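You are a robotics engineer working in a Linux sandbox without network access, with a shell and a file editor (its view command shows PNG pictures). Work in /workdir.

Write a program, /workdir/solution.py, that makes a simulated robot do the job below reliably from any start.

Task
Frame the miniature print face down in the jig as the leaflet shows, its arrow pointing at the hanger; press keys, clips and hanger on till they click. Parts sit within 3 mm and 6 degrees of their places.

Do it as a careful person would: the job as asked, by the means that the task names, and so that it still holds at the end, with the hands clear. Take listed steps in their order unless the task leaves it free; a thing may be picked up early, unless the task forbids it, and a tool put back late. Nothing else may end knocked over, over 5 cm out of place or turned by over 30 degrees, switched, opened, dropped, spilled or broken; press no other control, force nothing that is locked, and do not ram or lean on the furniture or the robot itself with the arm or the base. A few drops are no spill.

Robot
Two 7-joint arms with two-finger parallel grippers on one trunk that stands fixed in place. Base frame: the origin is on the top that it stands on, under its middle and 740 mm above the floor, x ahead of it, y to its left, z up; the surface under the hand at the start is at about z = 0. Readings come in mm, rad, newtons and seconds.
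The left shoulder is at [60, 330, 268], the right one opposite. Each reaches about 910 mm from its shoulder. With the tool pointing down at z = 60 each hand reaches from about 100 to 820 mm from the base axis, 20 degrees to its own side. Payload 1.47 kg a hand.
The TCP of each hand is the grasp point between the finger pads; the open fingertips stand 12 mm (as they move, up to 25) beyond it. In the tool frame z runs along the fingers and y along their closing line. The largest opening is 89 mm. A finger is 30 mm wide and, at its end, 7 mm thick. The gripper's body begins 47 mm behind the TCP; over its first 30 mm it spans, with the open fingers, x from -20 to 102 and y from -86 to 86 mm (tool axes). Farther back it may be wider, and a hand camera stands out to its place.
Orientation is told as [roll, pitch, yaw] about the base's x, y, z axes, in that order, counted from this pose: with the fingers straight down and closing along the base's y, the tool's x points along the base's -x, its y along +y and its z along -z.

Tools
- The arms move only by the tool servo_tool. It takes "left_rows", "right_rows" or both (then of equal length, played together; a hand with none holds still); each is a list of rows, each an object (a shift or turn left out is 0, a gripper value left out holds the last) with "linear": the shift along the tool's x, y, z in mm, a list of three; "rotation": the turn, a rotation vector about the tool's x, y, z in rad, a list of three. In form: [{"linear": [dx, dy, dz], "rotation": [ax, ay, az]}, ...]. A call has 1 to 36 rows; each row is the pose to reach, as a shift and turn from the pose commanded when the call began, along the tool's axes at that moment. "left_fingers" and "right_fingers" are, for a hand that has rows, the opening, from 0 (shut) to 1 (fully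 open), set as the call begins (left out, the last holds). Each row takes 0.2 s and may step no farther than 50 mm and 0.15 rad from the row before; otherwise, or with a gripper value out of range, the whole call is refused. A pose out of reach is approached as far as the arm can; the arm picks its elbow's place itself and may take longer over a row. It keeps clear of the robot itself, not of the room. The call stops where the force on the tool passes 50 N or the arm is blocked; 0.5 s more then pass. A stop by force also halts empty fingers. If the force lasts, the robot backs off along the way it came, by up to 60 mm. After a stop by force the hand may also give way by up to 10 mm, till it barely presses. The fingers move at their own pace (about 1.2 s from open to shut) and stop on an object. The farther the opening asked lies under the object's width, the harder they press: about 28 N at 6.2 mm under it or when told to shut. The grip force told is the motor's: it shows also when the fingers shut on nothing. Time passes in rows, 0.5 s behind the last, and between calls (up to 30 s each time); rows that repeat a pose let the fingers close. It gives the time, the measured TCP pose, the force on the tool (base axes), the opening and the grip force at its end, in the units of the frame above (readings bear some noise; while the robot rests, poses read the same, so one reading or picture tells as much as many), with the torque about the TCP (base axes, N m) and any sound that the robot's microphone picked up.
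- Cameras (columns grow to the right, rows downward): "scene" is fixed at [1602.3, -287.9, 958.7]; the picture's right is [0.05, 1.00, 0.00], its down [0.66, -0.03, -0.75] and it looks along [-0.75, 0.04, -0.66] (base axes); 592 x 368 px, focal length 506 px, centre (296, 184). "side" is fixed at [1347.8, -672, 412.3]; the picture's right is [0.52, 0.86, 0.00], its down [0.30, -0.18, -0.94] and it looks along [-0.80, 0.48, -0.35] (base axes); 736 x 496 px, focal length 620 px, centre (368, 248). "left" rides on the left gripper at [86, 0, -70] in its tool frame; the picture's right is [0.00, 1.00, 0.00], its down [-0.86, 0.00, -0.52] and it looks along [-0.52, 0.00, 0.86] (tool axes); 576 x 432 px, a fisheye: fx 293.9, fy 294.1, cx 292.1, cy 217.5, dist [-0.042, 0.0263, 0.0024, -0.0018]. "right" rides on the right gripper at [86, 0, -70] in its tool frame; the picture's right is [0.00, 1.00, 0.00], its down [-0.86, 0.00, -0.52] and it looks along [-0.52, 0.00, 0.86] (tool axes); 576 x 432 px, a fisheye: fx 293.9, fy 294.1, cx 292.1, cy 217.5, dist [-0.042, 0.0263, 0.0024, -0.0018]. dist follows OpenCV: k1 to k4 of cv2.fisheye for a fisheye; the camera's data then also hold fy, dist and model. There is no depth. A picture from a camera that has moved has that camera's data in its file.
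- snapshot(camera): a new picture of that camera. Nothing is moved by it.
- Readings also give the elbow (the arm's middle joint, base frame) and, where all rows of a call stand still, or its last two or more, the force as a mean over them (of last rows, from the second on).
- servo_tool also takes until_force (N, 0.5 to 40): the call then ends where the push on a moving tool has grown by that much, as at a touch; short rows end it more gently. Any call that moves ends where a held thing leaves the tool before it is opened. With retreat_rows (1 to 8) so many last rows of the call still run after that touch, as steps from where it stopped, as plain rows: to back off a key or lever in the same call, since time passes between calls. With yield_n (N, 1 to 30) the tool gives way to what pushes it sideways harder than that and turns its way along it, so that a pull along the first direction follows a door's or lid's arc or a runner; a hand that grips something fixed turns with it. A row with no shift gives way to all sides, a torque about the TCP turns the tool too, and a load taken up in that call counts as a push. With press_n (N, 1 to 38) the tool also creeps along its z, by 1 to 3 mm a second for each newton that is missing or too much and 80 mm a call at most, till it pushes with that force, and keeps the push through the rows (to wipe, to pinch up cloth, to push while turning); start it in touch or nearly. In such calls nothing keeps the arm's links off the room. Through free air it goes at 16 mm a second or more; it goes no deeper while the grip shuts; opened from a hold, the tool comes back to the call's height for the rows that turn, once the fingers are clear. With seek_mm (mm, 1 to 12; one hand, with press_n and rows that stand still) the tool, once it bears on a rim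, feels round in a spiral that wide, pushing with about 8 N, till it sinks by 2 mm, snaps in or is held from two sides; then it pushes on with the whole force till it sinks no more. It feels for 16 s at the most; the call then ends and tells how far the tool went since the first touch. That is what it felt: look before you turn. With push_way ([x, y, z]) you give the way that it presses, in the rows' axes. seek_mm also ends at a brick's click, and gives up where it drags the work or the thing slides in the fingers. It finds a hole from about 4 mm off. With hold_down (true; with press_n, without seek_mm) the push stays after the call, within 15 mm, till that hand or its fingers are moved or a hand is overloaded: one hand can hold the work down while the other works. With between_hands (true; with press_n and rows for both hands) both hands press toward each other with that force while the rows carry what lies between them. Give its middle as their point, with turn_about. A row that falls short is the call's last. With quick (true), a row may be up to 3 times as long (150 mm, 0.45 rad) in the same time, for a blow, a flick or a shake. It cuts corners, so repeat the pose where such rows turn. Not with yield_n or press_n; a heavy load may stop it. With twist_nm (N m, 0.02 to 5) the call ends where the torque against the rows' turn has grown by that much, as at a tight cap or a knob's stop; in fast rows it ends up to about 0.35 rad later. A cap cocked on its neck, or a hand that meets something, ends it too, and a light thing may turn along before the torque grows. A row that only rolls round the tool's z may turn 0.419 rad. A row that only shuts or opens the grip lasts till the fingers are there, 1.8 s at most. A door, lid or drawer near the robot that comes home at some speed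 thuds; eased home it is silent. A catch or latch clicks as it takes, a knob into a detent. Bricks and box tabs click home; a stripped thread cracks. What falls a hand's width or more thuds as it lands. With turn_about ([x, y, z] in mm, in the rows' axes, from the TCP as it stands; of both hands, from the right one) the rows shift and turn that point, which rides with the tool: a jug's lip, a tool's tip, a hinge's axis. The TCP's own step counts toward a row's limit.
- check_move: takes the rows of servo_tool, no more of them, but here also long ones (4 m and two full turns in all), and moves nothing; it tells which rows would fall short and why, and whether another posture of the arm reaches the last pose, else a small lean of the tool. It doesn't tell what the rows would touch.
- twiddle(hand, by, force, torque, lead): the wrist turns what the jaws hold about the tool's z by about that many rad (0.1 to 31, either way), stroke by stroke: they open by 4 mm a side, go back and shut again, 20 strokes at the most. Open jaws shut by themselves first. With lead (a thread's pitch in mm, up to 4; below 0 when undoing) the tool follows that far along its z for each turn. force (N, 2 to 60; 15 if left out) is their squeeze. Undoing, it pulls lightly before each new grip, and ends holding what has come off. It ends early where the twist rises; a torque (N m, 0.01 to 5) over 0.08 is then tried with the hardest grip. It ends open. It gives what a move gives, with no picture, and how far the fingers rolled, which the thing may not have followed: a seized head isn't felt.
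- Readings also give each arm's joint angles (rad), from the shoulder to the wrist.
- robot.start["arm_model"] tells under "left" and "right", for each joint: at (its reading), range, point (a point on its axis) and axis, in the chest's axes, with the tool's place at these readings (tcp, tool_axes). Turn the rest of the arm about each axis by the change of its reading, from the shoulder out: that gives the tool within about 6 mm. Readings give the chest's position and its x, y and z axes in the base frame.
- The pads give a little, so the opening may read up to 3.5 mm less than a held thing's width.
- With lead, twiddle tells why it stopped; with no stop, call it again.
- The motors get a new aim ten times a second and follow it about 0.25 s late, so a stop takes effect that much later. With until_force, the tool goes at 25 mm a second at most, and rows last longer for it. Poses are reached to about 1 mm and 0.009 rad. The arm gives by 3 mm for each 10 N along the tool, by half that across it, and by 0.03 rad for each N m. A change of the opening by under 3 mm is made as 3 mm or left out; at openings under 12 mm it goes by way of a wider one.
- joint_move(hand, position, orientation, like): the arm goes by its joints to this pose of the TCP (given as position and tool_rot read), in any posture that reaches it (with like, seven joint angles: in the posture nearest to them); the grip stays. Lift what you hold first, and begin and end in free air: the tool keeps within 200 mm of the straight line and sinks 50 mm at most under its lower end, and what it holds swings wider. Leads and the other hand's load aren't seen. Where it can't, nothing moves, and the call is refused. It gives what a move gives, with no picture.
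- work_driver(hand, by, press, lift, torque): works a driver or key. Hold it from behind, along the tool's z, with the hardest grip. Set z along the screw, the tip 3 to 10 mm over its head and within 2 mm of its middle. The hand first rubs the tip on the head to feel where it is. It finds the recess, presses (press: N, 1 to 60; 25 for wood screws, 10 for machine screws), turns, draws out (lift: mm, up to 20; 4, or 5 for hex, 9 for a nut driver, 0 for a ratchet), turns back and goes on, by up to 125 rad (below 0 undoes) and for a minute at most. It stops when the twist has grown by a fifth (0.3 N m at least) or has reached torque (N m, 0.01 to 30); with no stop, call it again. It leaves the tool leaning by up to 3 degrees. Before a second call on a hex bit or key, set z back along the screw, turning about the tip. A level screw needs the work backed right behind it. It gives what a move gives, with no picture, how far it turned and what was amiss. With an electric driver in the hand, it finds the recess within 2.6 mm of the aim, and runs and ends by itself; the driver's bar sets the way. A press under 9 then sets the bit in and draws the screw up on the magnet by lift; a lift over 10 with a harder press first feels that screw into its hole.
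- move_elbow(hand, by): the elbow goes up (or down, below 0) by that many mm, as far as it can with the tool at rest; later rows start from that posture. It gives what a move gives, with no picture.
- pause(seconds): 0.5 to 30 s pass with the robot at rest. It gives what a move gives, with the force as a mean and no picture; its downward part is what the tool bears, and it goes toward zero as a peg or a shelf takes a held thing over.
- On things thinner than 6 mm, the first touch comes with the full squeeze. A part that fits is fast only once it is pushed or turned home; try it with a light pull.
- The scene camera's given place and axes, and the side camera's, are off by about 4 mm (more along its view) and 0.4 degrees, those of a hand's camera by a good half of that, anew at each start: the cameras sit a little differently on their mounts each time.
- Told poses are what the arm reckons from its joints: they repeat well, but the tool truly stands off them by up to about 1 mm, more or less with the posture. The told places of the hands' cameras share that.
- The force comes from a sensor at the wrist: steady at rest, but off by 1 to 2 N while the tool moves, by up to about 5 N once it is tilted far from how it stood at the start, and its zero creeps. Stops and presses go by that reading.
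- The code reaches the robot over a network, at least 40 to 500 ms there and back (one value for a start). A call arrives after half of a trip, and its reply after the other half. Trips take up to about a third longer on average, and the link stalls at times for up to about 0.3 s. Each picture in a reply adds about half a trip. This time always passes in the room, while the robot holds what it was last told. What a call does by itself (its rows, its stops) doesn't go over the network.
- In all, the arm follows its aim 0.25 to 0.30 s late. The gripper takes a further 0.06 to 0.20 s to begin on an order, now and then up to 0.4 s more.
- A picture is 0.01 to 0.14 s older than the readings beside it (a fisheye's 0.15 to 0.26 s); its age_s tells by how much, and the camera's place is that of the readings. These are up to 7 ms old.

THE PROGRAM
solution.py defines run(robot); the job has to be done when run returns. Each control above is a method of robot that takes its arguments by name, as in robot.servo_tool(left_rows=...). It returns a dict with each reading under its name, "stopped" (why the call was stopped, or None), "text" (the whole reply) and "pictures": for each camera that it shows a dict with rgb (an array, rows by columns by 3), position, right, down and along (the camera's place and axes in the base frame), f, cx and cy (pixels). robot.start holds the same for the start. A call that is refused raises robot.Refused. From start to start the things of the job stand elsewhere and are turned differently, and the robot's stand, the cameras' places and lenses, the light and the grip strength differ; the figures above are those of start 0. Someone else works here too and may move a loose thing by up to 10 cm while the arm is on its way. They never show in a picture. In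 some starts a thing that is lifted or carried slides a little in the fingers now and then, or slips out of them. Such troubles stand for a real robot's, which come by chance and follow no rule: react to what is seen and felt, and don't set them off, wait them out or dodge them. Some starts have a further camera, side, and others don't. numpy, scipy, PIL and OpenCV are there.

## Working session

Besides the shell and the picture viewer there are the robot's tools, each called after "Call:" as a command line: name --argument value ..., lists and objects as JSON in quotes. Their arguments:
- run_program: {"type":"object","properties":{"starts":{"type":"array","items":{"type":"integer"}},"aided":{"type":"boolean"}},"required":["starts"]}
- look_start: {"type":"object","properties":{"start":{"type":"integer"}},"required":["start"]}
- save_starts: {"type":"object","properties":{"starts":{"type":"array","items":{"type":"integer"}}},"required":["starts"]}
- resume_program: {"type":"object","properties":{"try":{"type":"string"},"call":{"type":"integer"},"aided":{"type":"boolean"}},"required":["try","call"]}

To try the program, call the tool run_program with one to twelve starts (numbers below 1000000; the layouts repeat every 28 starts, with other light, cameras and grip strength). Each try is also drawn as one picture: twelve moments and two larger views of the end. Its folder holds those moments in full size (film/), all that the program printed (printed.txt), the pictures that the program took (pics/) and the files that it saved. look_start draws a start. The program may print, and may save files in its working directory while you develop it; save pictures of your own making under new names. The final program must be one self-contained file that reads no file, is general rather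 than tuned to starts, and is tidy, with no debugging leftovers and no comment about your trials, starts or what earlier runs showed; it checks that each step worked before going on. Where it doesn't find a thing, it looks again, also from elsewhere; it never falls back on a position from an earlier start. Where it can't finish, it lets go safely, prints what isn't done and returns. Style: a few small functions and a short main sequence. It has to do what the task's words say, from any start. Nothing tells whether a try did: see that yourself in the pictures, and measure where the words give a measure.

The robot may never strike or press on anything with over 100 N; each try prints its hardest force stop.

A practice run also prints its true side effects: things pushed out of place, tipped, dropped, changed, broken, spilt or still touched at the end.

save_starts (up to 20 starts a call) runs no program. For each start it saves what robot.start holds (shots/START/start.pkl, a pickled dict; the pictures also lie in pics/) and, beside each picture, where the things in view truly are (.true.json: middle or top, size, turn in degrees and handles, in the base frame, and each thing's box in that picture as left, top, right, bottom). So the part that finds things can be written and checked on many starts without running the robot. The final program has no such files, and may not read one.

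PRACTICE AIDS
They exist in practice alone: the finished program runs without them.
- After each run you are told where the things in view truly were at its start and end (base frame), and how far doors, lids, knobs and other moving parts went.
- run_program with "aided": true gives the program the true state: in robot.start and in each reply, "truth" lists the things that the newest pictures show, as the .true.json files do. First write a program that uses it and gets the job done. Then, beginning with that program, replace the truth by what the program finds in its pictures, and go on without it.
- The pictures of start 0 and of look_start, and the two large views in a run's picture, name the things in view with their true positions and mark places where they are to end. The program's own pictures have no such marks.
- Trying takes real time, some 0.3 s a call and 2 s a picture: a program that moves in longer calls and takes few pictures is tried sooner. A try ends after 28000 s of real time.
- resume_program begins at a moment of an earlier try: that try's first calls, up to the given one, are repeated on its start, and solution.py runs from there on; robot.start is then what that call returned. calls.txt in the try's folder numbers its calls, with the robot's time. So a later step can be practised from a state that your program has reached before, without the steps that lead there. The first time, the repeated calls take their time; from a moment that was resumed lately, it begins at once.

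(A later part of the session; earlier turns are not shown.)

```bash
cd /workdir/dev; cat p7_bench.py
```

```text
# ---------------------------------------------------------------- the bench

LEFT_PARK = pose(350, 330, 330, yaw=-0.6 * np.pi)
RIGHT_PARK = pose(80, -130, 150, np.pi / 2)
HOVER = 50.0
TILTS = (0.0, 0.3, 0.5, 0.7, 0.9)


class Bench:
    """The two arms, the jig and all that is known about the parts."""

    def __init__(self, robot):
        self.robot, self.right, self.left = robot, Arm(robot, "right"), Arm(robot, "left")
        self.jig, self.fitted, self.loose, self.rests = None, [], [], []
        self.surveys, self.depth_error = 0, 0.0

    def find_place(self):
        """Finds the jig and the leaflet. Where the hands hide the jig, they rise and the cameras look again."""
        pictures = self.robot.start["pictures"]
        for _ in range(3):
            views = [View(picture, opening=FULL_OPEN if name in ("left", "right") else None) for name, picture in pictures.items()]
            jig = find_jig(views)
            if jig is not None:
                break
            self.left.shift(y=60, z=70, hold=2)
            self.right.shift(z=70, hold=2)
            pictures = {name: self.robot.snapshot(camera=name)["pictures"][name] for name in pictures}
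        else:
            raise Trouble("the jig is not in sight")
        self.left.leaflet = self.right.leaflet = find_leaflet(views, jig)
        self.left.travel(LEFT_PARK, floor=170)
        self.jig = calibrate(self.right, jig)
        self.fitted = [Part(PLATE, self.jig)]

    def survey(self):
        """Looks over the whole board, each time from another side, and lists the loose parts."""
        self.right.set_opening(FULL_OPEN)
        views = survey_views(self.right, self.jig, (0, 1.3, -0.6, 0.6, -1.3)[self.surveys % 5])
        self.fitted = [part for part in self.fitted if not self.pushed_out(part, views)]
        known, self.loose = self.loose, []
        for kind, count in KIT.items():
            count -= len(self.frame_parts([kind]))
            for part in candidates(kind, views, self.jig, self.loose + self.fitted) if count else ():
                if count and self.confirmed(part, known):
                    self.loose.append(part)
                    count -= 1
        self.surveys += 1
        print('survey', ' '.join('%s:%.2f' % (p.kind.name[:8], p.score) for p in self.loose))

    def pushed_out(self, part, views):
        """Whether a rail that no key holds yet has left its place in the jig."""
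        if part.kind not in RAILS or any(apart(key.place, part.place) < part.kind.shape.radius for key in self.frame_parts([KEY])):
            return False
        others = [(other.kind.shape, other.place) for other in self.fitted if other is not part]
        found = fit(best_views(views, part.place[:3, 3], 4), part.kind.shape, part.place, (4, 4, 1, 0.02, 0.02, 0.04), others)
        print('  rail', found.support, six_of(inv(part.place) @ found.place))
        return found.support < 0.45 or apart(found.place, part.place) > 3

    def confirmed(self, part, known):
        """Whether a find is a part. A small one that wasn't there before may have fallen, and gets a closer look."""
        if any(mistaken(part, other) for other in self.around(part)):
            return False
        if not self.surveys or part.kind not in FALLEN or any(old.kind is part.kind and apart(old.place, part.place) < 3 for old in known):
            return part.score > 0.28
        closer = examine(self.right, part)
        part.kind, part.place, part.score = closer.kind, closer.place, closer.score
        return part.score > 0.6 and not any(mistaken(part, other) for other in self.around(part))

    def around(self, part):
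        return [other for other in self.loose + self.fitted if other is not part
                and apart(other.place, part.place) < other.kind.shape.radius + part.kind.shape.radius + 70]

    def covers(self, part):
        """The loose parts that lie on this one."""
        return [other for other in self.around(part) if other in self.loose and other.kind is not BLOCK
                and overlap(part, other) > 0.01 and rests_on(other, part)]

    def frame_parts(self, kinds):
        return [part for part in self.fitted if part.kind in kinds]


def rests_on(upper, lower):
    points = footprint(upper)
    local = apply(inv(lower.place), points)
    top = lower.kind.shape.span(local)[1]
    return np.isfinite(top).any() and np.median((local[:, 2] - top)[np.isfinite(top)]) > -0.5 * lower.kind.shape.height - 1


def mistaken(part, other):
    """Whether a find is just another look at a part that is known already."""
    return overlap(part, other) > 0.3 and not (rests_on(part, other) and part.place[2, 3] > other.place[2, 3] + 5)


# ---------------------------------------------------------------- choosing grips and free spots

@dataclass
class Grip:
    """The hand's pose in a part's frame, the part's width there, and how awkward that is."""
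    hand: np.ndarray
    width: float
    cost: float = 0.0


def grip_at(x, yaw, tip, width, tilt=0.0):
    """A tilted hand pinches with the fingers' lower corner."""
    corner = pose(-5 / np.tan(2 * tilt), pitch=-tilt) @ pose(15) if tilt else pose()
    return Grip(pose(x, 0, tip, yaw) @ corner @ pose(z=tip_depth(width)), width)


def finger_room(hand, width, others, spare=3.0):
    """How far the fingers, opened by the spare on each side, stay from other parts; negative where they hit one."""
    for margin in (0.5, 2, 4, 6):
        slabs = [(15, width / 2, 7, 0), (15, width / 2, 7, 8), (9, width / 2, 14, 13), (18, width / 2, 21, 32), (22, 0, 70, 68)]
        points = np.array([(x, side * y, up - tip_depth(width)) for half, inner, thick, up in slabs for side in (1, -1)
                           for x in np.linspace(-half - margin, half + margin, 11)
                           for y in np.linspace(inner + 1, inner + spare + thick + margin, 6)])
        points = apply(hand, points)
        for other in others:
            local = apply(inv(other.place), points)
            if (local[:, 2] < other.kind.shape.span(local)[1] + 0.2).any():
                return margin - 2
    return 6


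def awkwardness(arm, hand):
    """A cost for lack of room, at a pose and on the way down to it."""
    return 0.6 * (ROOMY - arm.room(hand, HOVER))


def best_grip(bench, arm, part, grips, seats=()):
    """The least awkward of the grips, for taking the part and bringing it to one of the seats; or None."""
    best = None
    for grip in sorted(grips, key=lambda grip: grip.cost):
        if best and grip.cost >= best.cost:
            break
        tips = apply(part.place @ grip.hand, np.c_[box(15, grip.width / 2), np.full(4, -tip_depth(grip.width))])
        if (tips[:, 2] < heights(tips, bench.jig, ()) - 1).any():
            continue
        fingers = finger_room(part.place @ grip.hand, grip.width, bench.around(part))
        cost = grip.cost + 1.5 * (6 - fingers)
        if fingers < 0 or (best and cost >= best.cost):
            continue
        cost += awkwardness(arm, part.place @ grip.hand)
        if cost < 100:
            cost += min([awkwardness(arm, seat @ grip.hand) for seat in seats] or [0])
        if cost < (best.cost if best else 100):
            best = Grip(grip.hand, grip.width, cost)
    return best


def fitting_grips(kind):
    """The part's grips, the cheapest being those that leave most of it in the camera's view."""
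    grips = [grip_at(*grip) for grip in kind.grips]
    for grip in grips:
        ahead = inv(grip.hand)[0, 3] - (20 if kind in SHEETS else 0)
        turn = abs(wrap(yaw_of(grip.hand), kind.shape.period if kind is CLIP else np.pi))
        grip.cost = 0.12 * abs(ahead) + 3 * turn + 40 * tilt_of(grip.hand)
    return grips


def towing_grips(arm, part):
    """Grips for which the hand may lean outward, so as to reach far."""
    outward = np.arctan2(*(part.place[:2, 3] - arm.shoulder[:2])[::-1])
    grips = []
    for tow, tilt in product(part.kind.tows, TILTS[:1] if part.kind in SHEETS else TILTS):
        turn = abs(wrap(yaw_of(part.place) + tow[1] - outward))
        if not tilt or turn < 1.3:
            grips.append(grip_at(*tow, tilt))
            grips[-1].cost = 3 * tilt + tilt * turn + 0.1 * abs(tow[0]) + 9 * (tow[3] < 5)
    return grips


def free_spots(bench, arm, part):
    """Places on the board where the part can be put down, the best first."""
    others = [other for other in bench.loose + bench.fitted + bench.rests if other is not part]
    taken = cKDTree(np.vstack([footprint(other, 4.0) for other in others])[:, :2])
    outline = footprint(Part(part.kind, pose()), 4.0)
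    spots = []
    for x, y in ground(bench.jig @ pose(BOARD_SHIFT), BOARD_HALF, 0, 15.0).reshape(-1, 3)[:, :2]:
        for turn in (0, 0.4, -0.4, 0.8, -0.8, 1.2, -1.2, 1.57) if part.kind.shape.radius > 30 else (0,):
            spot = pose(x, y, BOARD_Z, yaw_of(part.place) + turn)
            points = apply(spot, outline)
            gap = taken.query(points[:, :2], distance_upper_bound=35)[0].min() if on_board(points, bench.jig, 12).all() else 0
            if gap > 8:
                reach = abs(np.hypot(*(spot[:2, 3] - arm.shoulder[:2])) - 500)
                spots.append((max(35 - gap, 0) + 0.1 * max(reach - 90, 0) + 0.02 * apart(spot, part.place) + abs(turn), spot))
    return [spot for _, spot in sorted(spots, key=lambda pair: pair[0])[:120]]


def spot_for(bench, held):
    """A free spot where the held part can be put down, and taken up again with ease."""
    arm, kind, others = held.arm, held.part.kind, bench.loose + bench.fitted
    for spot in free_spots(bench, arm, held.part):
        hand = held.hand_for(spot)
        if awkwardness(arm, hand) < 3 and finger_room(hand, held.width, others) > 1:
            again = best_grip(bench, getattr(bench, kind.side), Part(kind, spot), fitting_grips(kind))
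            if again and (again.cost < 5 or kind in SHEETS):
                return spot
    raise Trouble("no free spot for the %s" % kind.name)


def tipping_pose(bench, held):
    """A pose in which the hand, tipped far back, can set a fallen part on a free spot."""
    arm = held.arm
    tops = cKDTree(np.vstack([footprint(other, 4.0) + (0, 0, other.kind.shape.height) for other in bench.loose + bench.fitted + bench.rests]))
    for spot, turn in product(free_spots(bench, arm, held.part), (-1.6, 1.6, -2.1, 2.1, -1.1, 1.1, -2.6)):
        outward = np.arctan2(*(spot[:2, 3] - arm.shoulder[:2])[::-1])
        hand = pose(*spot[:3, 3], outward + turn, -1.12) @ pose(15, 0, tip_depth(held.width))
        gaps = tops.query(apply(hand, HAND_BALLS[:, :3]))[0] - HAND_BALLS[:, 3]
        if on_board(spot[:3, 3], bench.jig, 30) and gaps.min() > 4 and arm.room(hand, HOVER) > 12:
            return hand
    raise Trouble("no free spot for the %s" % held.part.kind.name)


# ---------------------------------------------------------------- handling one part

@dataclass
class Held:
    """A part in a hand, its pose in the hand's frame and its width between the fingers."""
    arm: Arm
    part: Part
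    in_hand: np.ndarray
    width: float

    def __post_init__(self):
        shape = self.part.kind.shape
        corners = np.array(list(product(*zip([*shape.low, 0], [*shape.high, shape.height]))))
        self.arm.load, self.arm.held = np.vstack([FINGERTIPS, apply(self.in_hand, corners)]), self

    def hand_for(self, place):
        return place @ inv(self.in_hand)

    def height_over(self, place):
        return (self.arm.hand @ self.in_hand - place)[2, 3]

    def still_held(self):
        return abs(self.arm.opening - self.width) < 4 and self.arm.squeeze > 4

    def check(self):
        if not self.still_held():
            raise Trouble("the %s is not in the fingers" % self.part.kind.name)

    def locate(self, view):
        """Finds the part in a picture: it sits as it was gripped, or has slid down in the fingers. False if it isn't there."""
        kind, guess = self.part.kind, view.hand @ self.in_hand
        axes, turn = abs(self.in_hand[:3, :3].T), 0.2 if kind is CLIP else 0.015
        steady, slid = (fit([view], kind.shape, raised(guess, -down), np.r_[axes @ shifts, axes @ (0, tip, turn)])
                        for down, shifts, tip in ((0, (2.0, 1.5, 0.4), 0.02), (3.5, (0.6, 1.0, 3.5), 0.08)))
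        found = slid if slid.support > steady.support + (0.08 if apart(steady.place, guess) < 1.2 else -0.05) else steady
        print('  held', 'SLID' if found is slid else '', *['%.2f %s' % (f.support, six_of(inv(guess) @ f.place) * [1, 1, 1, 57, 57, 57]) for f in (steady, slid)])
        if found.support > 0.45:
            self.in_hand = inv(view.hand) @ found.place
        return found.support > 0.45

    def release(self, spare=3.5):
        self.arm.set_opening(self.width + 2 * spare)
        self.arm.load, self.arm.held = FINGERTIPS, None


def shut_on(arm, kind, width):
    """Sheets are held lightly, lest they buckle."""
    arm.set_opening(width - 2 if kind in SHEETS and kind is not BACKING else max(width - 7, 0))


def pick(bench, arm, part, grip):
    """Looks at the part once more, takes it and lifts it."""
    kind, others = part.kind, bench.around(part)
    if arm is bench.left:
        bench.right.travel(bench.jig @ RIGHT_PARK)
    arm.travel(raised(part.place @ grip.hand, HOVER), HOVER)
    arm.set_opening(min(grip.width + 45, FULL_OPEN))
    above = [(other.kind.shape, other.place) for other in others if other.place[2, 3] >= part.place[2, 3] - 3]
    seen = fit([arm.look()], kind.shape, part.place, (5, 5, 0.5 if arm is bench.right else 3, 0, 0, 4 / kind.shape.radius), above)
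    print('  pick', kind.name, 'support %.2f' % seen.support, six_of(inv(part.place) @ seen.place)[[0, 1, 2, 5]], 'cost %.1f tilt %.1f width %d' % (grip.cost, tilt_of(grip.hand), grip.width), 'twist', arm.joints[2])
    if seen.support < 0.5:
        raise Trouble("the %s is not where it was" % kind.name)
    if arm is bench.right:
        part.place = seen.place
    hand = part.place @ grip.hand
    spare = 3 + np.clip(finger_room(hand, grip.width, others) - 1.5, 0, 4)
    if kind in SHEETS and tilt_of(grip.hand) > 0.1:
        hand, spare = raised(hand, -2), min(spare, 4)
    arm.glide(raised(hand, 22), opening=grip.width + 2 * spare, hold=4)
    arm.glide(hand, speed=25, until_force=4, hold=1)
    if (arm.hand - part.place @ grip.hand)[2, 3] > 2:
        raise Trouble("the fingers met something beside the %s" % kind.name)
    shut_on(arm, kind, grip.width)
    print('  grip', arm.opening, arm.squeeze, (arm.hand - hand)[:3, 3], 'twist', arm.joints[2])
    held = Held(arm, part, inv(arm.hand) @ part.place, grip.width)
    held.in_hand[1, 3] = inv(grip.hand)[1, 3]
    held.check()
    bench.loose.remove(part)
    if kind in SHEETS:
        bench.rests.append(Part(REST, part.place))
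    arm.shift(z=HOVER, speed=80, hold=2)
    held.check()
    if arm is bench.right and not held.locate(arm.look()):
        arm.touch_down(HOVER + 1)
        held.release(5)
        raise Trouble("the %s sits badly in the fingers" % kind.name)
    return held


def put_down(bench, held):
    """Sets the held part on a free spot of the board."""
    arm, part = held.arm, held.part
    part.place = arm.hand @ held.in_hand
    spot = spot_for(bench, held)
    arm.travel(held.hand_for(raised(spot, 20)), 20)
    held.check()
    arm.touch_down(22)
    print('  put down', (inv(bench.jig) @ spot)[:2, 3], held.height_over(spot))
    held.release(5)
    arm.shift(z=HOVER)
    part.place = spot
    bench.loose.append(part)


def move_away(bench, part):
    """Takes a part that is in the way, or too far off, to a free spot within easy reach."""
    grip = best_grip(bench, bench.right, part, towing_grips(bench.right, part) + fitting_grips(part.kind))
    if grip is None:
        raise Trouble("the %s can't be got at" % part.kind.name)
    put_down(bench, pick(bench, bench.right, part, grip))


def set_upright(bench, part):
    """Gives a fallen part a quarter turn toward its base."""
    arm = bench.right
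    grip = best_grip(bench, arm, part, fitting_grips(part.kind))
    if grip is None:
        return move_away(bench, part)
    held = pick(bench, arm, part, grip)
    arm.travel(raised(tipping_pose(bench, held), 25), 25)
    held.check()
    arm.touch_down(28)
    print('  tipped', arm.hand[:3, 3], arm.joints, arm.clearance(arm.joints))
    held.release(6)
    arm.shift(z=HOVER)


def tidy(bench):
    """Surveys the board, rights what has fallen over and takes what is loose off the jig."""
    for _ in range(6):
        bench.survey()
        fallen = [part for part in bench.loose if part.kind in sum(FALLEN.values(), [])]
        strays = [part for part in bench.loose if part.kind is not BLOCK and overlap(part, bench.fitted[0]) > 0.05]
        if not fallen + strays:
            return
        (set_upright if fallen else move_away)(bench, (fallen + strays)[0])


def take(bench, kind, seats=()):
    """Takes the handiest loose part of the kind, first clearing what lies on it or drawing it nearer."""
    arm, grips = getattr(bench, kind.side), fitting_grips(kind)
    for _ in range(4):
        parts = [part for part in bench.loose if part.kind is kind]
        free = [part for part in parts if not bench.covers(part)]
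        options = [(best_grip(bench, arm, part, grips, seats), part) for part in free]
        grip, part = min(options, key=lambda option: option[0].cost if option[0] else np.inf, default=(None, None))
        if grip and (grip.cost < 10 or kind in SHEETS or arm.room(part.place @ grip.hand) > 15):
            return pick(bench, arm, part, grip)
        tows = [(best_grip(bench, bench.right, part, towing_grips(bench.right, part)), part) for part in free]
        if any(tow for tow, _ in tows):
            move_away(bench, min(tows, key=lambda option: option[0].cost if option[0] else np.inf)[1])
        else:
            move_away(bench, obstacle(bench, kind, parts))
            bench.survey()
    raise Trouble("no %s can be got at" % kind.name)


def obstacle(bench, kind, parts):
    """The loose part that is most in the way of these. Where none was found, the backing may hide one."""
    movable = [other for other in bench.loose if other.kind is not BLOCK and not bench.covers(other)]
    if parts:
        near_by = [other for other in movable if other in bench.around(parts[0])]
        gaps = [cKDTree(footprint(other)[:, :2]).query(footprint(parts[0])[:, :2])[0].min() for other in near_by]
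        suspects = [near_by[np.argmin(gaps)]] if near_by and min(gaps) < 25 else []
    else:
        suspects = [other for other in movable if other.kind is BACKING]
    if not suspects:
        raise Trouble("no %s is in sight and free" % kind.name)
    return suspects[0]
```

```bash
cd /workdir/dev; cat p8_steps.py p9_main.py
```

```text
# ---------------------------------------------------------------- bringing parts to their seats

FRAME_TOP = BOARD_Z + PLATE_H + RAIL_H


def either_way(seat):
    return [seat, seat @ pose(yaw=np.pi)]


def line_up(bench, held, seats, gap):
    """Brings the held part over the handiest seat, by pictures that show it together with the frame. Returns that seat."""
    arm, kind, origin = held.arm, held.part.kind, bench.jig
    if kind in RAILS + (KEY,):
        guide = merged(bench.frame_parts(RAILS if kind is KEY else RAILS + (PLATE,)), origin)
    else:
        guide = merged([Part(Kind("frame", FRAME, None), raised(origin, PLATE_H))], origin)
    seat = inv(origin) @ min(seats, key=lambda seat: awkwardness(arm, held.hand_for(seat)))
    arm.travel(held.hand_for(raised(origin @ seat, gap + 4)), gap + 4)
    for tries in range(5):
        held.check()
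        view = arm.look()
        if not held.locate(view):
            raise Trouble("the %s has slipped in the fingers" % kind.name)
        place = view.hand @ held.in_hand
        base = fit([view], guide, origin, (2.5, 2.5, 0.5, 0, 0, 0.012), [(kind.shape, place)])
        origin = base.place
        miss = six_of(inv(raised(origin @ seat, gap)) @ place)
        print('  line', '%.2f/%d' % (base.support, base.count), 'base', six_of(inv(bench.jig) @ origin)[[0, 1, 2, 5]] * [1, 1, 1, 57], 'miss', miss * [1, 1, 1, 57, 57, 57])
        if base.support < 0.5:
            raise Trouble("the frame is not as it was left")
        if tries == 4 or (tries and max(abs(miss[0]), abs(miss[1]) + abs(miss[5]) * kind.shape.radius / 2) < 0.4):
            break
        arm.correct(held.hand_for(raised(origin @ seat, gap)))
    return origin @ seat


def lay_rail(bench, kind, seat):
    """Lowers the rail past its neighbours' mitres, then between the jig's corners."""
    held = take(bench, kind, [seat])
    arm, goal = held.arm, line_up(bench, held, [seat], RAIL_H + 5)
    arm.glide(held.hand_for(goal @ pose(0, -2, RAIL_H + 3)))
    arm.touch_down(10)
    for x, y in ((0, 0.9), (1.3, 1.3), (-1.3, 1.3), (0, 2.2), (2.4, 1.3), (-2.4, 1.3)):
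        arm.glide(held.hand_for(goal @ pose(x, y, 11)), speed=60, hold=1)
        arm.touch_down(12.5)
        print('  lower', x, y, held.height_over(goal), six_of(inv(goal) @ arm.hand @ held.in_hand)[:2])
        if held.height_over(goal) < 2:
            break
    else:
        raise Trouble("the rail doesn't go into the jig")
    arm.glide(held.hand_for(goal @ pose(0, -0.5)), speed=20, hold=1)
    held.release()


def put_on(bench, kind, seat):
    """Lowers a key into its pocket, or a clip or the hanger onto the pins, feeling round where it meets a rim."""
    seats = [seat] if kind is CLIP else either_way(seat)
    held = take(bench, kind, seats)
    arm, goal = held.arm, line_up(bench, held, seats, kind.shape.height + 4 if kind is KEY else 10)
    lowest = max(arm.hand[2, 3] - held.height_over(goal), FRAME_TOP + tip_depth(held.width))
    arm.touch_down(arm.hand[2, 3] - lowest + 1)
    print('  down', arm.hand[2, 3] - lowest, six_of(inv(goal) @ arm.hand @ held.in_hand)[:2])
    if arm.hand[2, 3] > lowest + 2.2:
        arm.press(6)
    if arm.hand[2, 3] > lowest + 2.2:
        arm.glide(arm.goal, hold=5, press_n=8, seek_mm=3)
        print('  seek', arm.hand[2, 3] - lowest, six_of(inv(goal) @ arm.hand @ held.in_hand)[:2], arm.stopped)
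        arm.press(6)
    if arm.hand[2, 3] > lowest + 2.2 and not arm.clicks:
        raise Trouble("the %s doesn't go into its place" % kind.name)
    held.release()


TAKING = grip_at(-20, 0, -3.0, 55)
OVER, HANGING = pose(z=2, roll=np.pi), pose(pitch=np.pi / 2)


def meeting_place(bench, given):
    """Where the hands can meet with most room: the print stands upright there, its face toward the left hand."""
    places = [pose(x, y, z, turn) @ frame((0, 0, 0), np.c_[(0, 0, 1), (1, 0, 0), (0, 1, 0)])
              for x, y, z, turn in product((380, 440), (0, 60), (170, 220), (0, -0.4))]
    return max(places, key=lambda place: min(bench.left.room(given.hand_for(place)), bench.right.room(place @ OVER @ TAKING.hand),
                                             bench.right.room(place @ OVER @ raised(TAKING.hand, 70))))


def swing_up(arm, hand):
    """Goes to a pose with the fingers level, by way of one with the fingers down."""
    arm.travel(hand @ pose(z=40) @ HANGING)
    if not arm.glide(hand, hold=2):
        raise Trouble("the %s arm was stopped on its way" % arm.side)
    print('  swung', arm.joints, arm.clearance(arm.joints), six_of(inv(hand) @ arm.hand))


def turn_print_over(bench):
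    """The left hand lifts the print and offers its back to the right hand."""
    left, right = bench.left, bench.right
    given = take(bench, FACE_UP)
    if given.in_hand[0, 0] < 0:
        given.in_hand = given.in_hand @ pose(yaw=np.pi)
    place = meeting_place(bench, given)
    print('  meet', place[:3, 3])
    swing_up(left, given.hand_for(place))
    given.check()
    place = place @ OVER
    swing_up(right, place @ raised(TAKING.hand, 70))
    for gap in (30, 0):
        seen = fit([right.look()], PRINT.shape, place, (6, 5, 5, 0.03, 0.03, 0.03))
        print('  offered %.2f' % seen.support, six_of(inv(place) @ seen.place) * [1, 1, 1, 57, 57, 57])
        if seen.support < 0.45:
            raise Trouble("the print is not in the left hand")
        place = seen.place
        right.glide(place @ raised(TAKING.hand, gap), speed=50, opening=67, hold=3)
    shut_on(right, PRINT, 55)
    held = Held(right, Part(PRINT, place), inv(right.hand) @ place, 55)
    held.check()
    given.release(7)
    left.glide(left.goal @ pose(z=70))
    left.glide(left.goal @ pose(z=60) @ HANGING)
    left.travel(LEFT_PARK, floor=100)
    right.glide(right.goal @ HANGING)
    print('  after', left.joints, right.joints)
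    return held


def lay_sheet(bench, kind, seat):
    """Lowers a sheet into the frame as far as the fingers go. The print's arrow and the backing's pins point the same way."""
    seats = either_way(seat)
    face_up = kind is PRINT and not any(part.kind is PRINT for part in bench.loose)
    held = turn_print_over(bench) if face_up else take(bench, kind, seats)
    if kind in (PRINT, BACKING):
        held.check()
        view = held.arm.look()
        if kind is PRINT and shows_picture(view, view.hand @ held.in_hand):
            raise Trouble("the print is face up")
        held.in_hand, seats = inv(view.hand) @ top_end(kind, view, view.hand @ held.in_hand), [seat]
    arm, goal = held.arm, line_up(bench, held, seats, FRAME_TOP - seat[2, 3] + 4)
    arm.touch_down(arm.hand[2, 3] - tip_depth(held.width) - FRAME_TOP + 1)
    print('  lower', arm.hand[2, 3] - tip_depth(held.width) - FRAME_TOP, six_of(inv(goal) @ arm.hand @ held.in_hand)[:2])
    held.release(3)


# ---------------------------------------------------------------- seating and checking them

def back_off(arm):
    """Raises the empty hand straight up from the frame and opens it."""
    arm.glide(pose(*arm.goal[:2, 3], FRAME_TOP + 55, yaw_of(arm.goal)))
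    arm.glide(raised(arm.goal, 15), opening=FULL_OPEN, hold=7)


def inspect(bench, kind, seat):
    """Backs off and checks that a part lies in its seat. Returns its pose."""
    back_off(bench.right)
    others = [(other.kind.shape, other.place) for other in bench.frame_parts(RAILS)]
    spread = (3, 3, 2, 0.02, 0.02, 0.4 if kind is CLIP else 3 / kind.shape.radius)
    found = fit([bench.right.look()], kind.shape, seat, spread, others)
    miss = six_of(inv(seat) @ found.place)
    print('  result', kind.name, '%.2f/%d' % (found.support, found.count), miss * [1, 1, 1, 57, 57, 57])
    if found.support < 0.5 or abs(miss[:3]).max() > (2.5 if kind in RAILS else 4):
        raise Trouble("the %s is not in its place" % kind.name)
    return found.place


def press_home(bench, kind, seat):
    """Presses on a key, a clip or the hanger with the shut fingertips till it clicks."""
    arm = bench.right
    top = pose(*seat[:2, 3], seat[2, 3] + kind.shape.height + tip_depth(0), yaw_of(arm.goal))
    for aside in (0, 2, -2):
        if arm.clicks:
            break
        arm.shift(z=top[2, 3] + 14 - arm.hand[2, 3])
        arm.glide(raised(top, 14) @ pose(y=aside), opening=0, hold=3 + int(arm.opening / 14))
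        arm.touch_down(16)
        print('  top', (arm.hand - top)[:3, 3])
        if (arm.hand - top)[2, 3] > (9 if kind is KEY else 5):
            raise Trouble("the %s stands too high to be pressed" % kind.name)
        arm.press(14, 22, 30, 38, 38)
    if not arm.clicks:
        raise Trouble("the %s didn't click" % kind.name)
    back_off(arm)


def aim_clip(bench, seat, slack):
    """Turns a clip on its pin till its tongue points straight inward."""
    arm = bench.right
    for _ in range(3):
        place = inspect(bench, CLIP, seat)
        error = wrap(yaw_of(place) - yaw_of(seat))
        if abs(error) < slack:
            return
        hand = pose(*place[:2, 3], seat[2, 3] + 5 + tip_depth(12), yaw_of(arm.goal) + error)
        arm.glide(raised(hand, 20), opening=20, hold=6)
        arm.glide(hand, speed=25, until_force=4, hold=1)
        shut_on(arm, CLIP, 12)
        arm.glide(arm.goal @ pose(yaw=-error), hold=3, twist_nm=0.4)
        print('  turned', error * 57, arm.stopped, arm.squeeze, arm.opening)
        arm.set_opening(20)
    print('  still askew')


def fasten_clip(bench, kind, seat):
    aim_clip(bench, seat, 0.04)
    press_home(bench, kind, seat)
    aim_clip(bench, seat, 0.07)


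def lies_flat(bench, kind, seat):
    """Feels with the open fingers whether both ends of a sheet lie at its depth in the frame."""
    arm, top = bench.right, seat[2, 3] + kind.shape.prisms[0][2] + tip_depth(FULL_OPEN) - 0.9
    probe = min(either_way(pose(*seat[:2, 3], top, yaw_of(seat) + np.pi / 2)), key=lambda hand: awkwardness(arm, hand))
    back_off(arm)
    arm.travel(raised(probe, 25), 25, FRAME_TOP + 15)
    arm.touch_down(arm.hand[2, 3] - top + 4)
    gap = arm.hand[2, 3] - top - bench.depth_error
    print('  probe', gap, bench.depth_error)
    back_off(arm)
    if gap < (-2.2 if kind in (PANE, BACKING) else -1.1):
        raise Trouble("the %s is not in the frame" % kind.name)
    bench.depth_error += gap * (gap < 2.5)
    return gap < 2.5


def tuck_in(arm, seat):
    """Wipes along the frame's back toward the opening from all four sides, for a sheet that hangs on its rim."""
    arm.set_opening(0)
    for x, y, way in ((22, 28, np.pi / 2), (-22, -28, -np.pi / 2), (60.5, -20, 0), (-60.5, 20, np.pi)):
        rim = pose(*apply(seat, (x, y, 0))[:2], FRAME_TOP + tip_depth(0), yaw_of(seat) + way)
        hand = min(either_way(rim @ pose(7 + 14, 0, 14, np.pi / 2)), key=lambda hand: awkwardness(arm, hand))
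        arm.travel(hand, floor=FRAME_TOP + 20)
        arm.touch_down(16)
        arm.shift(*(rim[:3, 0] * -15.5), speed=15, until_force=8, hold=1)
        print('  tuck', apply(inv(rim), arm.hand[:3, 3]), arm.stopped)
        arm.shift(z=20)


def seat_sheet(bench, kind, seat):
    for _ in range(2):
        if lies_flat(bench, kind, seat):
            return
        bench.right.look()  # DEBUG
        tuck_in(bench.right, seat)
    if not lies_flat(bench, kind, seat):
        raise Trouble("the %s hangs on the frame's rim" % kind.name)


# ---------------------------------------------------------------- the job

TRIES_PER_STEP = 6
STEPS = ([(kind, seat, lay_rail, inspect) for kind, seat in RAIL_SEATS]
         + [(KEY, seat, put_on, press_home) for seat in KEY_SEATS]
         + [(kind, seat, lay_sheet, seat_sheet) for kind, seat in SHEET_SEATS.items()]
         + [(CLIP, seat, put_on, fasten_clip) for seat in CLIP_SEATS]
         + [(HANGER, HANGER_SEAT, put_on, press_home)])


def steps_left(bench):
    return [step for step in STEPS
            if not any(part.kind is step[0] and apart(part.place, bench.jig @ step[1]) < 1 for part in bench.fitted)]


def lost_over(arm, seat):
    """Whether the hand has just lost its part right over the seat, so that it may have fallen into place."""
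    if not arm.held or arm.held.still_held():
        return False
    miss = inv(seat) @ arm.hand @ arm.held.in_hand
    return np.hypot(*miss[:2, 3]) < 6 and miss[2, 3] < 40 and abs(yaw_of(miss @ miss)) < 0.2


def fit_part(bench, kind, seat, bring, finish):
    arm, seat = bench.right, bench.jig @ seat
    arm.clicks = 0
    try:
        bring(bench, kind, seat)
    except Trouble:
        if not lost_over(arm, seat):
            raise
        print('  lost over the seat')
        arm.held.release()
    finish(bench, kind, seat)
    bench.fitted.append(Part(kind, seat))


def let_go(bench):
    """Frees both hands: what they still hold is laid on the board."""
    for arm in (bench.left, bench.right):
        if tilt_of(arm.hand) > 1.2:
            arm.glide(arm.goal @ pose(z=60) @ HANGING)
        arm.shift(z=max(0, 110 - arm.hand[2, 3]))
    for arm in (bench.left, bench.right):
        if arm.held and arm.held.still_held():
            put_down(bench, arm.held)
        arm.load, arm.held = FINGERTIPS, None
        arm.set_opening(FULL_OPEN)
        if arm is bench.left and apart(arm.hand, LEFT_PARK) > 20:
            arm.travel(LEFT_PARK, floor=100)


def do_next_step(bench):
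    """Fits one more part. After a mishap it frees the hands, looks over the board and tries again."""
    for attempt in range(TRIES_PER_STEP):
        try:
            if attempt:
                let_go(bench)
                tidy(bench)
            return fit_part(bench, *steps_left(bench)[0])
        except (Trouble, bench.robot.Refused) as trouble:
            print("TROUBLE %s" % trouble, bench.robot.n)  # DEBUG
            bench.right.look()  # DEBUG
            reason = trouble
    raise Trouble(reason)


def run(robot):
    bench = Bench(robot)
    try:
        bench.find_place()
        bench.survey()
        while steps_left(bench):
            do_next_step(bench)
    except (Trouble, robot.Refused) as trouble:
        print("Not done: %s (%s)" % (", ".join(step[0].name for step in steps_left(bench)), trouble))
    let_go(bench)
```

```bash
cd /workdir/dev; cat exp_head.py e_steps.py mkexp.py data.py ed.py t_surv.py looks.py tr.py st.py
```

```text
import pickle,copy,traceback,builtins
np.set_printoptions(precision=2,suppress=True,linewidth=200)
LOG=open('log.txt','w');LOOKS=[];SHORT=[]
def print(*a):
    builtins.print(*a,file=LOG);LOG.flush()
    if str(a[0]).startswith(('CRASH','DONE','Not done','Done')): builtins.print(' '.join(map(str,a))[-400:])
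_note=Arm._note
def _n2(s,r):
    _note(s,r)
    x=[l[:110] for l in s.text.split('\n') if not l.startswith(('time_s','left_','right_','chest','right joints','left joints','stopped in row','hardest','stops so','the right tool went'))]
    if x and r is not s.robot.start: print('   !!',x)
Arm._note=_n2
_look=Arm.look
def _l2(s):
    v=_look(s);h=s.held
    LOOKS.append(dict(side=s.side,call=s.robot.n,mount=s.mount,opening=s.opening,offset=np.mean(s.offsets,0),kind=h and h.part.kind.name,in_hand=h and h.in_hand,lens={k:x for k,x in v.lens.items() if k!='rgb'}))
    pickle.dump(LOOKS,open('looks.pkl','wb'));print('   #%d'%(len(LOOKS)-1))
    return v
Arm.look=_l2
class Counted:
    def __init__(s,r,n=0): s.r,s.n,s.start,s.Refused=r,n,r.start,r.Refused
    def __getattr__(s,k):
        def f(**a):
            out=getattr(s.r,k)(**a);s.n+=1;return out
        return f
def dump(b,name):
    arms={a.side:{k:v for k,v in vars(a).items() if k not in('robot','held')} for a in(b.right,b.left)}
    pickle.dump(dict(jig=b.jig,arms=arms,call=b.right.robot.n,depth_error=b.depth_error,**{k:[(p.kind.name,p.place) for p in getattr(b,k)] for k in('loose','fitted','rests')}),open(name+'.pkl','wb'))
def restore(robot,d):
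    K={k.name:k for k in list(KIT)+[PLATE,REST,FACE_UP]+sum(FALLEN.values(),[])};b=Bench.__new__(Bench);b.surveys=1;b.robot=robot;b.depth_error=d.get('depth_error',0.);b.jig=np.array(d['jig'])
    for s in('right','left'):
        a=Arm.__new__(Arm);a.clicks=0;vars(a).update(copy.deepcopy(d['arms'][s]));a.robot=robot;a.held=None;setattr(b,s,a)
        if abs(a.joints-robot.start[s+'_joint angles']).max()>.01: a._note(robot.start);a.goal=a.hand
    for k in('loose','fitted','rests'): setattr(b,k,[Part(K[n],np.array(p)) for n,p in d.get(k,[])])
    return b
FAULTS=globals().get('FAULTS',0);PLAN={};NOW=[0]
def drop(held,why):
    a=held.arm;w=a.opening;print('FAULT',why,held.part.kind.name,np.round(apply(inv(B.jig),(a.hand@held.in_hand)[:3,3])))
    a.set_opening(w+16);a.set_opening(max(w-7,0));raise Trouble('dropped')
_line=line_up
def line_up(b,held,seats,gap):
    f=PLAN.pop(NOW[0],None);a=held.arm
    if f=='lift': drop(held,f)
    if f=='transit':
        p=a.hand@held.in_hand;u=RNG.uniform(.3,.95);q=pose(*(p[:2,3]*(1-u)+u*seats[0][:2,3]),SAFE_Z+8,yaw_of(p)+RNG.uniform(-.6,.6))
        a.travel(held.hand_for(q));drop(held,f)
    if f=='topple': a.travel(raised(tipping_pose(b,held),25+RNG.uniform(0,30)),25);drop(held,f)
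    g=_line(b,held,seats,gap)
    if f=='line': a.shift(*RNG.uniform(-2,2,2),4,hold=1);drop(held,f)
    if f=='offset':
        m=pose(*(RNG.uniform(1.2,3.5,2)*RNG.choice([-1,1],2)*RNG.permutation([1,RNG.choice([0,1])])));print('FAULT offset',m[:2,3]);a.correct(held.hand_for(raised(g@m,gap)))
    if f in('turn','snapped'):
        print('FAULT',f);a.correct(held.hand_for(raised(g@pose(yaw=RNG.choice([-.16,.16])),gap)));SKIP[:]=[1]*(f=='snapped')
    return g
SKIP=[];_aim=aim_clip
def aim_clip(b,seat,slack):
    if SKIP: SKIP.pop();return
    _aim(b,seat,slack)
_swing=swing_up
def swing_up(arm,hand):
    _swing(arm,hand)
    if PLAN.get(NOW[0])=='hand' and arm.held: PLAN.pop(NOW[0]);drop(arm.held,'hand')
def run(robot):
    global B,RNG
    RNG=np.random.default_rng(int(abs(np.sum(robot.start['pictures']['scene']['position']))*100)+FAULTS)
    if FAULTS:
        c=lambda x:x[RNG.integers(len(x))]
        PLAN[c([0,1,2,3])]=c(['lift','transit','transit','line']);PLAN[c([4,5,6,7])]=c(['transit','line','topple'])
        s=RNG.permutation([8,9,10,11]);PLAN[int(s[0])]='offset';PLAN[int(s[1])]=c(['lift','transit','transit','line']+['hand']*2*int(s[1]==10))
        s=RNG.permutation([12,13,14,15]);PLAN[int(s[0])]=c(['turn','snapped']);PLAN[c([int(s[1]),16])]=c(['transit','line','topple'])
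        print('PLAN',PLAN)
    robot=Counted(robot,STATE['call'] if STATE else 0)
    try:
        if STATE: b=restore(robot,STATE)
        else: b=Bench(robot);b.find_place()
        B=b
        if not STATE or RESURVEY: b.survey()
        while steps_left(b):
            n=NOW[0]=[s is steps_left(b)[0] for s in STEPS].index(True)
            if n>LAST: break
            dump(b,'s%d'%n);print('STEP',n,STEPS[n][0].name,'call',robot.n)
            do_next_step(b)
    except Trouble as e: print('Not done',e)
    except Exception as e: print('CRASH',traceback.format_exc())
    dump(b,'s99')
    try: let_go(b)
    except Exception as e: print('CRASH',traceback.format_exc())
    print('DONE',len(b.fitted)-1)
import sys,pickle,base64,subprocess,glob,numpy as np
# usage: mkexp.py body.py [run:step] [NAME=value ...]
subprocess.run(['sh','/workdir/dev/mk.sh'],cwd='/workdir/dev')
s=open('/workdir/dev/sol.py').read()+open('/workdir/dev/exp_head.py').read()+'STATE=None;RESURVEY=0;LAST=99\n'
for a in sys.argv[2:]:
    if '=' in a: s+=a+'\n';continue
    r,n=a.split(':');d=sorted(glob.glob('/workdir/runs/%s'%r))[-1];st=pickle.load(open(d+'/s%s.pkl'%n,'rb'));print('resume',d.split('/')[-1],'at call',st['call'])
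    s+='import base64\nSTATE=pickle.loads(base64.b64decode(%r))\n'%base64.b64encode(pickle.dumps(st))
open('/workdir/solution.py','w').write(s+open(sys.argv[1]).read())
from sol import *
from lib import load_pic,save
import pickle,glob,json,time,sys
np.set_printoptions(precision=2,suppress=True,linewidth=200)
S=np.array([1,1,1,57.3,57.3,57.3])
def rundir(p): return (glob.glob('/workdir/runs/'+p) or sorted(glob.glob('/workdir/runs/%s*'%p)))[-1]
def pics(d,cam='right'):
    return [f for f in sorted(glob.glob(d+'/pics/*_%s.png'%cam),key=lambda f:int(f.split('/')[-1].split('_')[0])) if '/000_' not in f]
def truth(s):
    T={}
    for f in glob.glob(f'/workdir/shots/{s%28}/pics/*.true.json'):
        for t in json.load(open(f))['things']: T[(t['name'],tuple(t['centre']))]=t
    return list(T.values())
K={k.name:k for k in list(KIT)+[PLATE,FACE_UP]+sum(FALLEN.values(),[])}
def state(d,n=0):
    st=pickle.load(open(d+'/s%d.pkl'%n,'rb'));b=Bench.__new__(Bench);b.jig=st['jig']
    b.loose=[Part(K[n],p) for n,p in st['loose']];b.fitted=[Part(K[n],p) for n,p in st['fitted']];b.st=st;return b
def view(d,b,f,opening=89,side='right'):
    a=b.st['arms'][side];return View(load_pic(f),a['mount'],opening,np.mean(a['offsets'],0))
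def load(p,a=4,z=14):
    d=rundir(p)
    if glob.glob(d+'/cal.pkl'):
        jig,leaflet,mount=pickle.load(open(d+'/cal.pkl','rb'));b=Bench.__new__(Bench);b.jig=jig;b.loose=[];b.fitted=[Part(PLATE,jig)]
        return b,[View(load_pic(f),mount,89) for f in pics(d)[a:z]]
    b=state(d);return b,[view(d,b,f) for f in pics(d)[a:z]]
def draw(v,shape,place,im=None,k=3,col=(255,0,0)):
    if im is None: im=cv2.resize(v.rgb.astype(np.uint8),None,fx=k,fy=k,interpolation=cv2.INTER_CUBIC)
    e=shape.seen_edges(apply(inv(place),v.place[:3,3]))
    for p in v.project(apply(place,e[:,:3])): cv2.circle(im,tuple(int(x) for x in (p+.5)*k),1,col,-1)
    return im
def crop(v,im,point,r,k=3):
    c=(v.project(np.array([point]))[0]*k).astype(int);return cv2.getRectSubPix(im,(2*r,2*r),(float(c[0]),float(c[1])))
def show(ims,cols=4):
    while len(ims)%cols: ims.append(ims[0]*0)
    cv2.imwrite('/tmp/a.png',np.vstack([np.hstack(ims[i:i+cols]) for i in range(0,len(ims),cols)])[...,::-1])
def arms(b):
    import copy
    for s in('right','left'):
        a=Arm.__new__(Arm);vars(a).update(copy.deepcopy(b.st['arms'][s]));a.held=None;setattr(b,s,a)
    return b
K['rest']=REST
def looks(p):
    d=sorted(glob.glob('/workdir/runs/%s'%p))[-1];L=pickle.load(open(d+'/looks.pkl','rb'))
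    fs=[f for f in sorted(glob.glob(d+'/pics/*.png'),key=lambda f:(int(f.split('/')[-1].split('_')[0]),f)) if '/000_' not in f][-len(L):]
    def get(k):
        l=L[k];v=View(load_pic(fs[k]),l['mount'],l['opening'],l['offset']);v.info=l;return v
    return d,get,L
def sub(f,a,b,n=1):
    s=open(f).read();assert a in s,(f,a);open(f,'w').write(s.replace(a,b) if n==0 else s.replace(a,b,n))
def swap(f,start,end,new):
    s=open(f).read();a=s.index(start);b=s.index(end,a+1) if end else len(s);open(f,'w').write(s[:a]+new+s[b:])
from data import *
from multiprocessing import Pool
def surveys(p):
    d=sorted(glob.glob('/workdir/runs/%s'%p))[-1];ks=[];out=[]
    for l in open(d+'/log.txt'):
        if l.startswith('   #'): ks.append(int(l[4:]))
        if l.startswith('  examine'): ks=ks[:-3]
        if l.startswith('survey'): out.append(ks[-10:])
    return out
def job(a):
    p,n,ks,names=a;d,get,L=looks(p);b=state(d,0 if p<'027' else 1);vs=[get(k) for k in ks];s='%s.%d'%(p,n)
    for name in names:
        kind=K[name];c=candidates(kind,vs,b.jig,b.fitted[:1]);true=[q for q in b.loose if q.kind is kind]
        ok=[max([x.score for x in c if apart(x.place,q.place)<3] or [0]) for q in true]
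        bad=[x.score for x in c if all(overlap(x,q)<.3 for q in b.loose)]
        s+=' | %s %s x%.2f'%(name[:5],' '.join('%.2f'%v for v in ok),max(bad or [0]))
    return s
if __name__=='__main__':
    names=sys.argv[1].split(',')
    J=[(d.split('/')[-1],0,surveys(d.split('/')[-1])[0],names) for d in sorted(glob.glob('/workdir/runs/024_*'))]
    for p in('027_start0','027_start3','027_start5','027_start6'): J+=[(p,n,ks,names) for n,ks in enumerate(surveys(p)) if 0<n<4]
    with Pool(6) as P: print('\n'.join(P.map(job,J)))
import sys,glob,cv2,pickle,numpy as np
# usage: looks.py run k1,k2,... [cols] [scale]   (k as in log.txt)
d=sorted(glob.glob('/workdir/runs/%s'%sys.argv[1]))[-1]
def look_files(d):
    L=pickle.load(open(d+'/looks.pkl','rb'))
    fs=[f for f in sorted(glob.glob(d+'/pics/*.png'),key=lambda f:(int(f.split('/')[-1].split('_')[0]),f)) if '/000_' not in f]
    return fs[len(fs)-len(L):],L
fs,L=look_files(d)
ks=[int(k) for k in sys.argv[2].split(',')];c=int(sys.argv[3]) if len(sys.argv)>3 else 3;s=float(sys.argv[4]) if len(sys.argv)>4 else .85
ims=[]
for k in ks:
    im=cv2.resize(cv2.imread(fs[k]),None,fx=s,fy=s,interpolation=cv2.INTER_AREA if s<1 else cv2.INTER_CUBIC);cv2.putText(im,'#%d'%k,(3,14),0,.5,(0,0,255),2);ims.append(im)
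while len(ims)%c: ims.append(ims[0]*0)
cv2.imwrite('/tmp/a.png',np.vstack([np.hstack(ims[i:i+c]) for i in range(0,len(ims),c)]));print(len(fs),len(L))
import sys,glob
# usage: tr.py run [before] [after] [nth,...]
for d in sorted(glob.glob('/workdir/runs/%s'%sys.argv[1])):
    L=open(d+'/log.txt').read().split('\n');a=int(sys.argv[2]) if len(sys.argv)>2 else 5;b=int(sys.argv[3]) if len(sys.argv)>3 else 2
    out=[]
    for l in L:
        if l.startswith('   #') and out and out[-1].lstrip().startswith('#'): out[-1]='   '+out[-1].split()[0]+' - '+l.strip()
        else: out.append(l)
    T=[i for i,l in enumerate(out) if l.startswith(('TROUBLE','CRASH'))]
    if len(sys.argv)>4: T=[T[int(k)] for k in sys.argv[4].split(',')]
    show=sorted({j for i in T for j in range(max(0,i-a),min(len(out),i+b+1))})
    if show: print('==',d.split('/')[-1])
    for j in show: print(('' if j-1 in show else '..\n')+' '.join(out[j].split())[:190])
import re,glob,sys,numpy as np,collections
np.set_printoptions(precision=2,suppress=True,linewidth=200)
num=lambda s:[float(x) for x in re.findall(r'-?\d+\.?\d*(?:e-?\d+)?',s)]
R=collections.defaultdict(list)
for d in sorted(sum([glob.glob('/workdir/runs/%s*'%p) for p in sys.argv[1:]],[])):
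    cur={}
    for l in open(d+'/log.txt'):
        if l.startswith('STEP'): cur=dict(d=d.split('start')[1],n=int(l.split()[1]),seek=0,low=0);R[cur['n']].append(cur)
        if l.startswith('  down'): cur['down']=num(l)
        if l.startswith('  seek'): cur['seek']+=1
        if l.startswith('  lower'): cur['low']+=1
        if l.startswith('  press'): cur['f']=num(l)[0]
        if l.startswith('  result'): cur['res']=num(l[l.index('['):])
        if 'SLID' in l: print('SLID',d[-11:],cur.get('n'),' '.join(l.split())[9:150])
for n in sorted(R):
    r=R[n];s='step %d:'%n
    if n<4: s+=' tries '+' '.join(str(c['low']) for c in r)
    if any('down' in c for c in r): s+=' down '+' '.join('%.1f%s'%(c['down'][0],'s'*c['seek']) for c in r if 'down' in c)+' | F '+' '.join('%d'%c.get('f',0) for c in r if 'down' in c)
    X=np.array([c['res'] for c in r if 'res' in c])
    if len(X): s+='\n     res mean %s sd %s'%(X.mean(0)[[0,1,2,5]],X.std(0)[[0,1,2,5]])+(' yaw %s'%np.round(X[:,5],1) if n>11 else '')
    if n not in(8,9,10,11): print(s)
```

View /workdir/start0/pics/000_side.png

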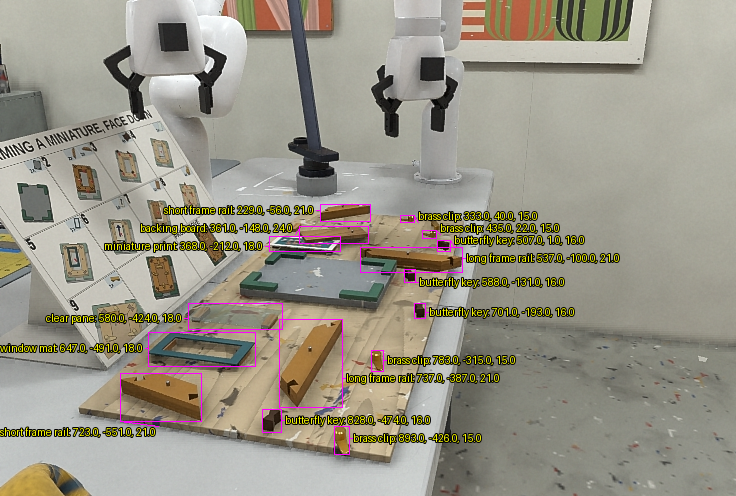

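```bash
cd /workdir/dev; ls ../runs | tail -30; python3 tr.py "028_start4" 3 1 | head -150
```

```text
022_start24
023_start13
023_start2
023_start7
024_start0
024_start1
024_start10
024_start11
024_start12
024_start14
024_start3
024_start4
024_start5
024_start6
024_start8
024_start9
025_start1
026_start1
027_start0
027_start3
027_start5
027_start6
028_start1
028_start11
028_start13
028_start2
028_start4
028_start7
028_start8
028_start9
== 028_start4
..
#25
pick short rail support 0.89 [-0.43 -0.3 0.11 0. ] cost 0.0 tilt 0.0 width 30 twist -0.489
grip 30.0 21.6 [-0.17 0.16 0.09] twist -0.543
TROUBLE the short rail is not in the fingers 107
#26 - #36
..
grip 30.0 21.8 [-0.2 -0.23 0.44] twist -1.052
#43
held 0.92 [ 0.07 -0.09 0.34 0.01 0.12 0.04] 0.92 [ 0.05 -0.09 0.28 0.01 0.31 0.03]
TROUBLE the short rail is not in the fingers 181
#44 - #54
..
#57
pick short rail support 0.91 [ 0.21 0.55 0.14 -0. ] cost 0.0 tilt 0.0 width 30 twist -0.906
grip 30.0 21.6 [-0.41 -0.37 0.36] twist -0.848
TROUBLE the short rail is not in the fingers 242
#58 - #68
..
#70
held 0.86 [ 0.17 -0.08 0.31 0. 0.14 0.12] 0.86 [ 0.24 -0.08 0.45 0. 0.07 0.13]
FAULT transit short rail [ -13. -115. 65.]
TROUBLE dropped 292
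#71 - #81
..
#94
held 0.84 [-0.44 -0.06 -0.2 -0. 0.1 0.29] 0.79 [-0.54 -0.09 -0.47 -0. -0.24 0.35]
FAULT topple key [145. 18. 34.]
TROUBLE dropped 404
#95 - #105
..
#132
held 1.00 [-0.09 0.05 -0.11 0.54 -0.01 0.03] 0.98 [-0.08 0.44 -1.43 0.46 -0.01 0.03]
!! ['heard: thud']
TROUBLE the right arm was stopped on its way 561
#133 - #146
..
put down [ -74. -150.] 1.4363744123815998
#213 - #222
survey backing:0.73 mat:0.77 face-up :0.50 hanger:0.72 clip:0.58 clip:0.55 clip:0.53 clip:0.53 block:0.66 block:0.64 block:0.56 block:0.46
TROUBLE no pane can be got at 934
#223 - #233
..
#246
pick backing support 0.91 [-0.82 0.07 -0.43 0. ] cost 0.0 tilt 0.0 width 55 twist 0.084
grip 54.8 22.2 [ 0.13 -0.03 0.53] twist 0.038
TROUBLE the backing is not in the fingers 1025
#247 - #257
..
grip 54.8 21.0 [ 0.28 -0.05 -0.23] twist 0.044
#259
held 0.98 [-0.12 -0.07 -0.13 0. 0.07 0.02] 0.98 [-0.14 -0.07 -0.18 0. 0.1 0.02]
TROUBLE no free spot for the backing 1070
#260
TROUBLE no free spot for the backing 1074
#261
TROUBLE no free spot for the backing 1078
#262
TROUBLE no free spot for the backing 1082
#263
Not done no free spot for the backing
CRASH Traceback (most recent call last):
File "solution.py", line 1720, in run
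```

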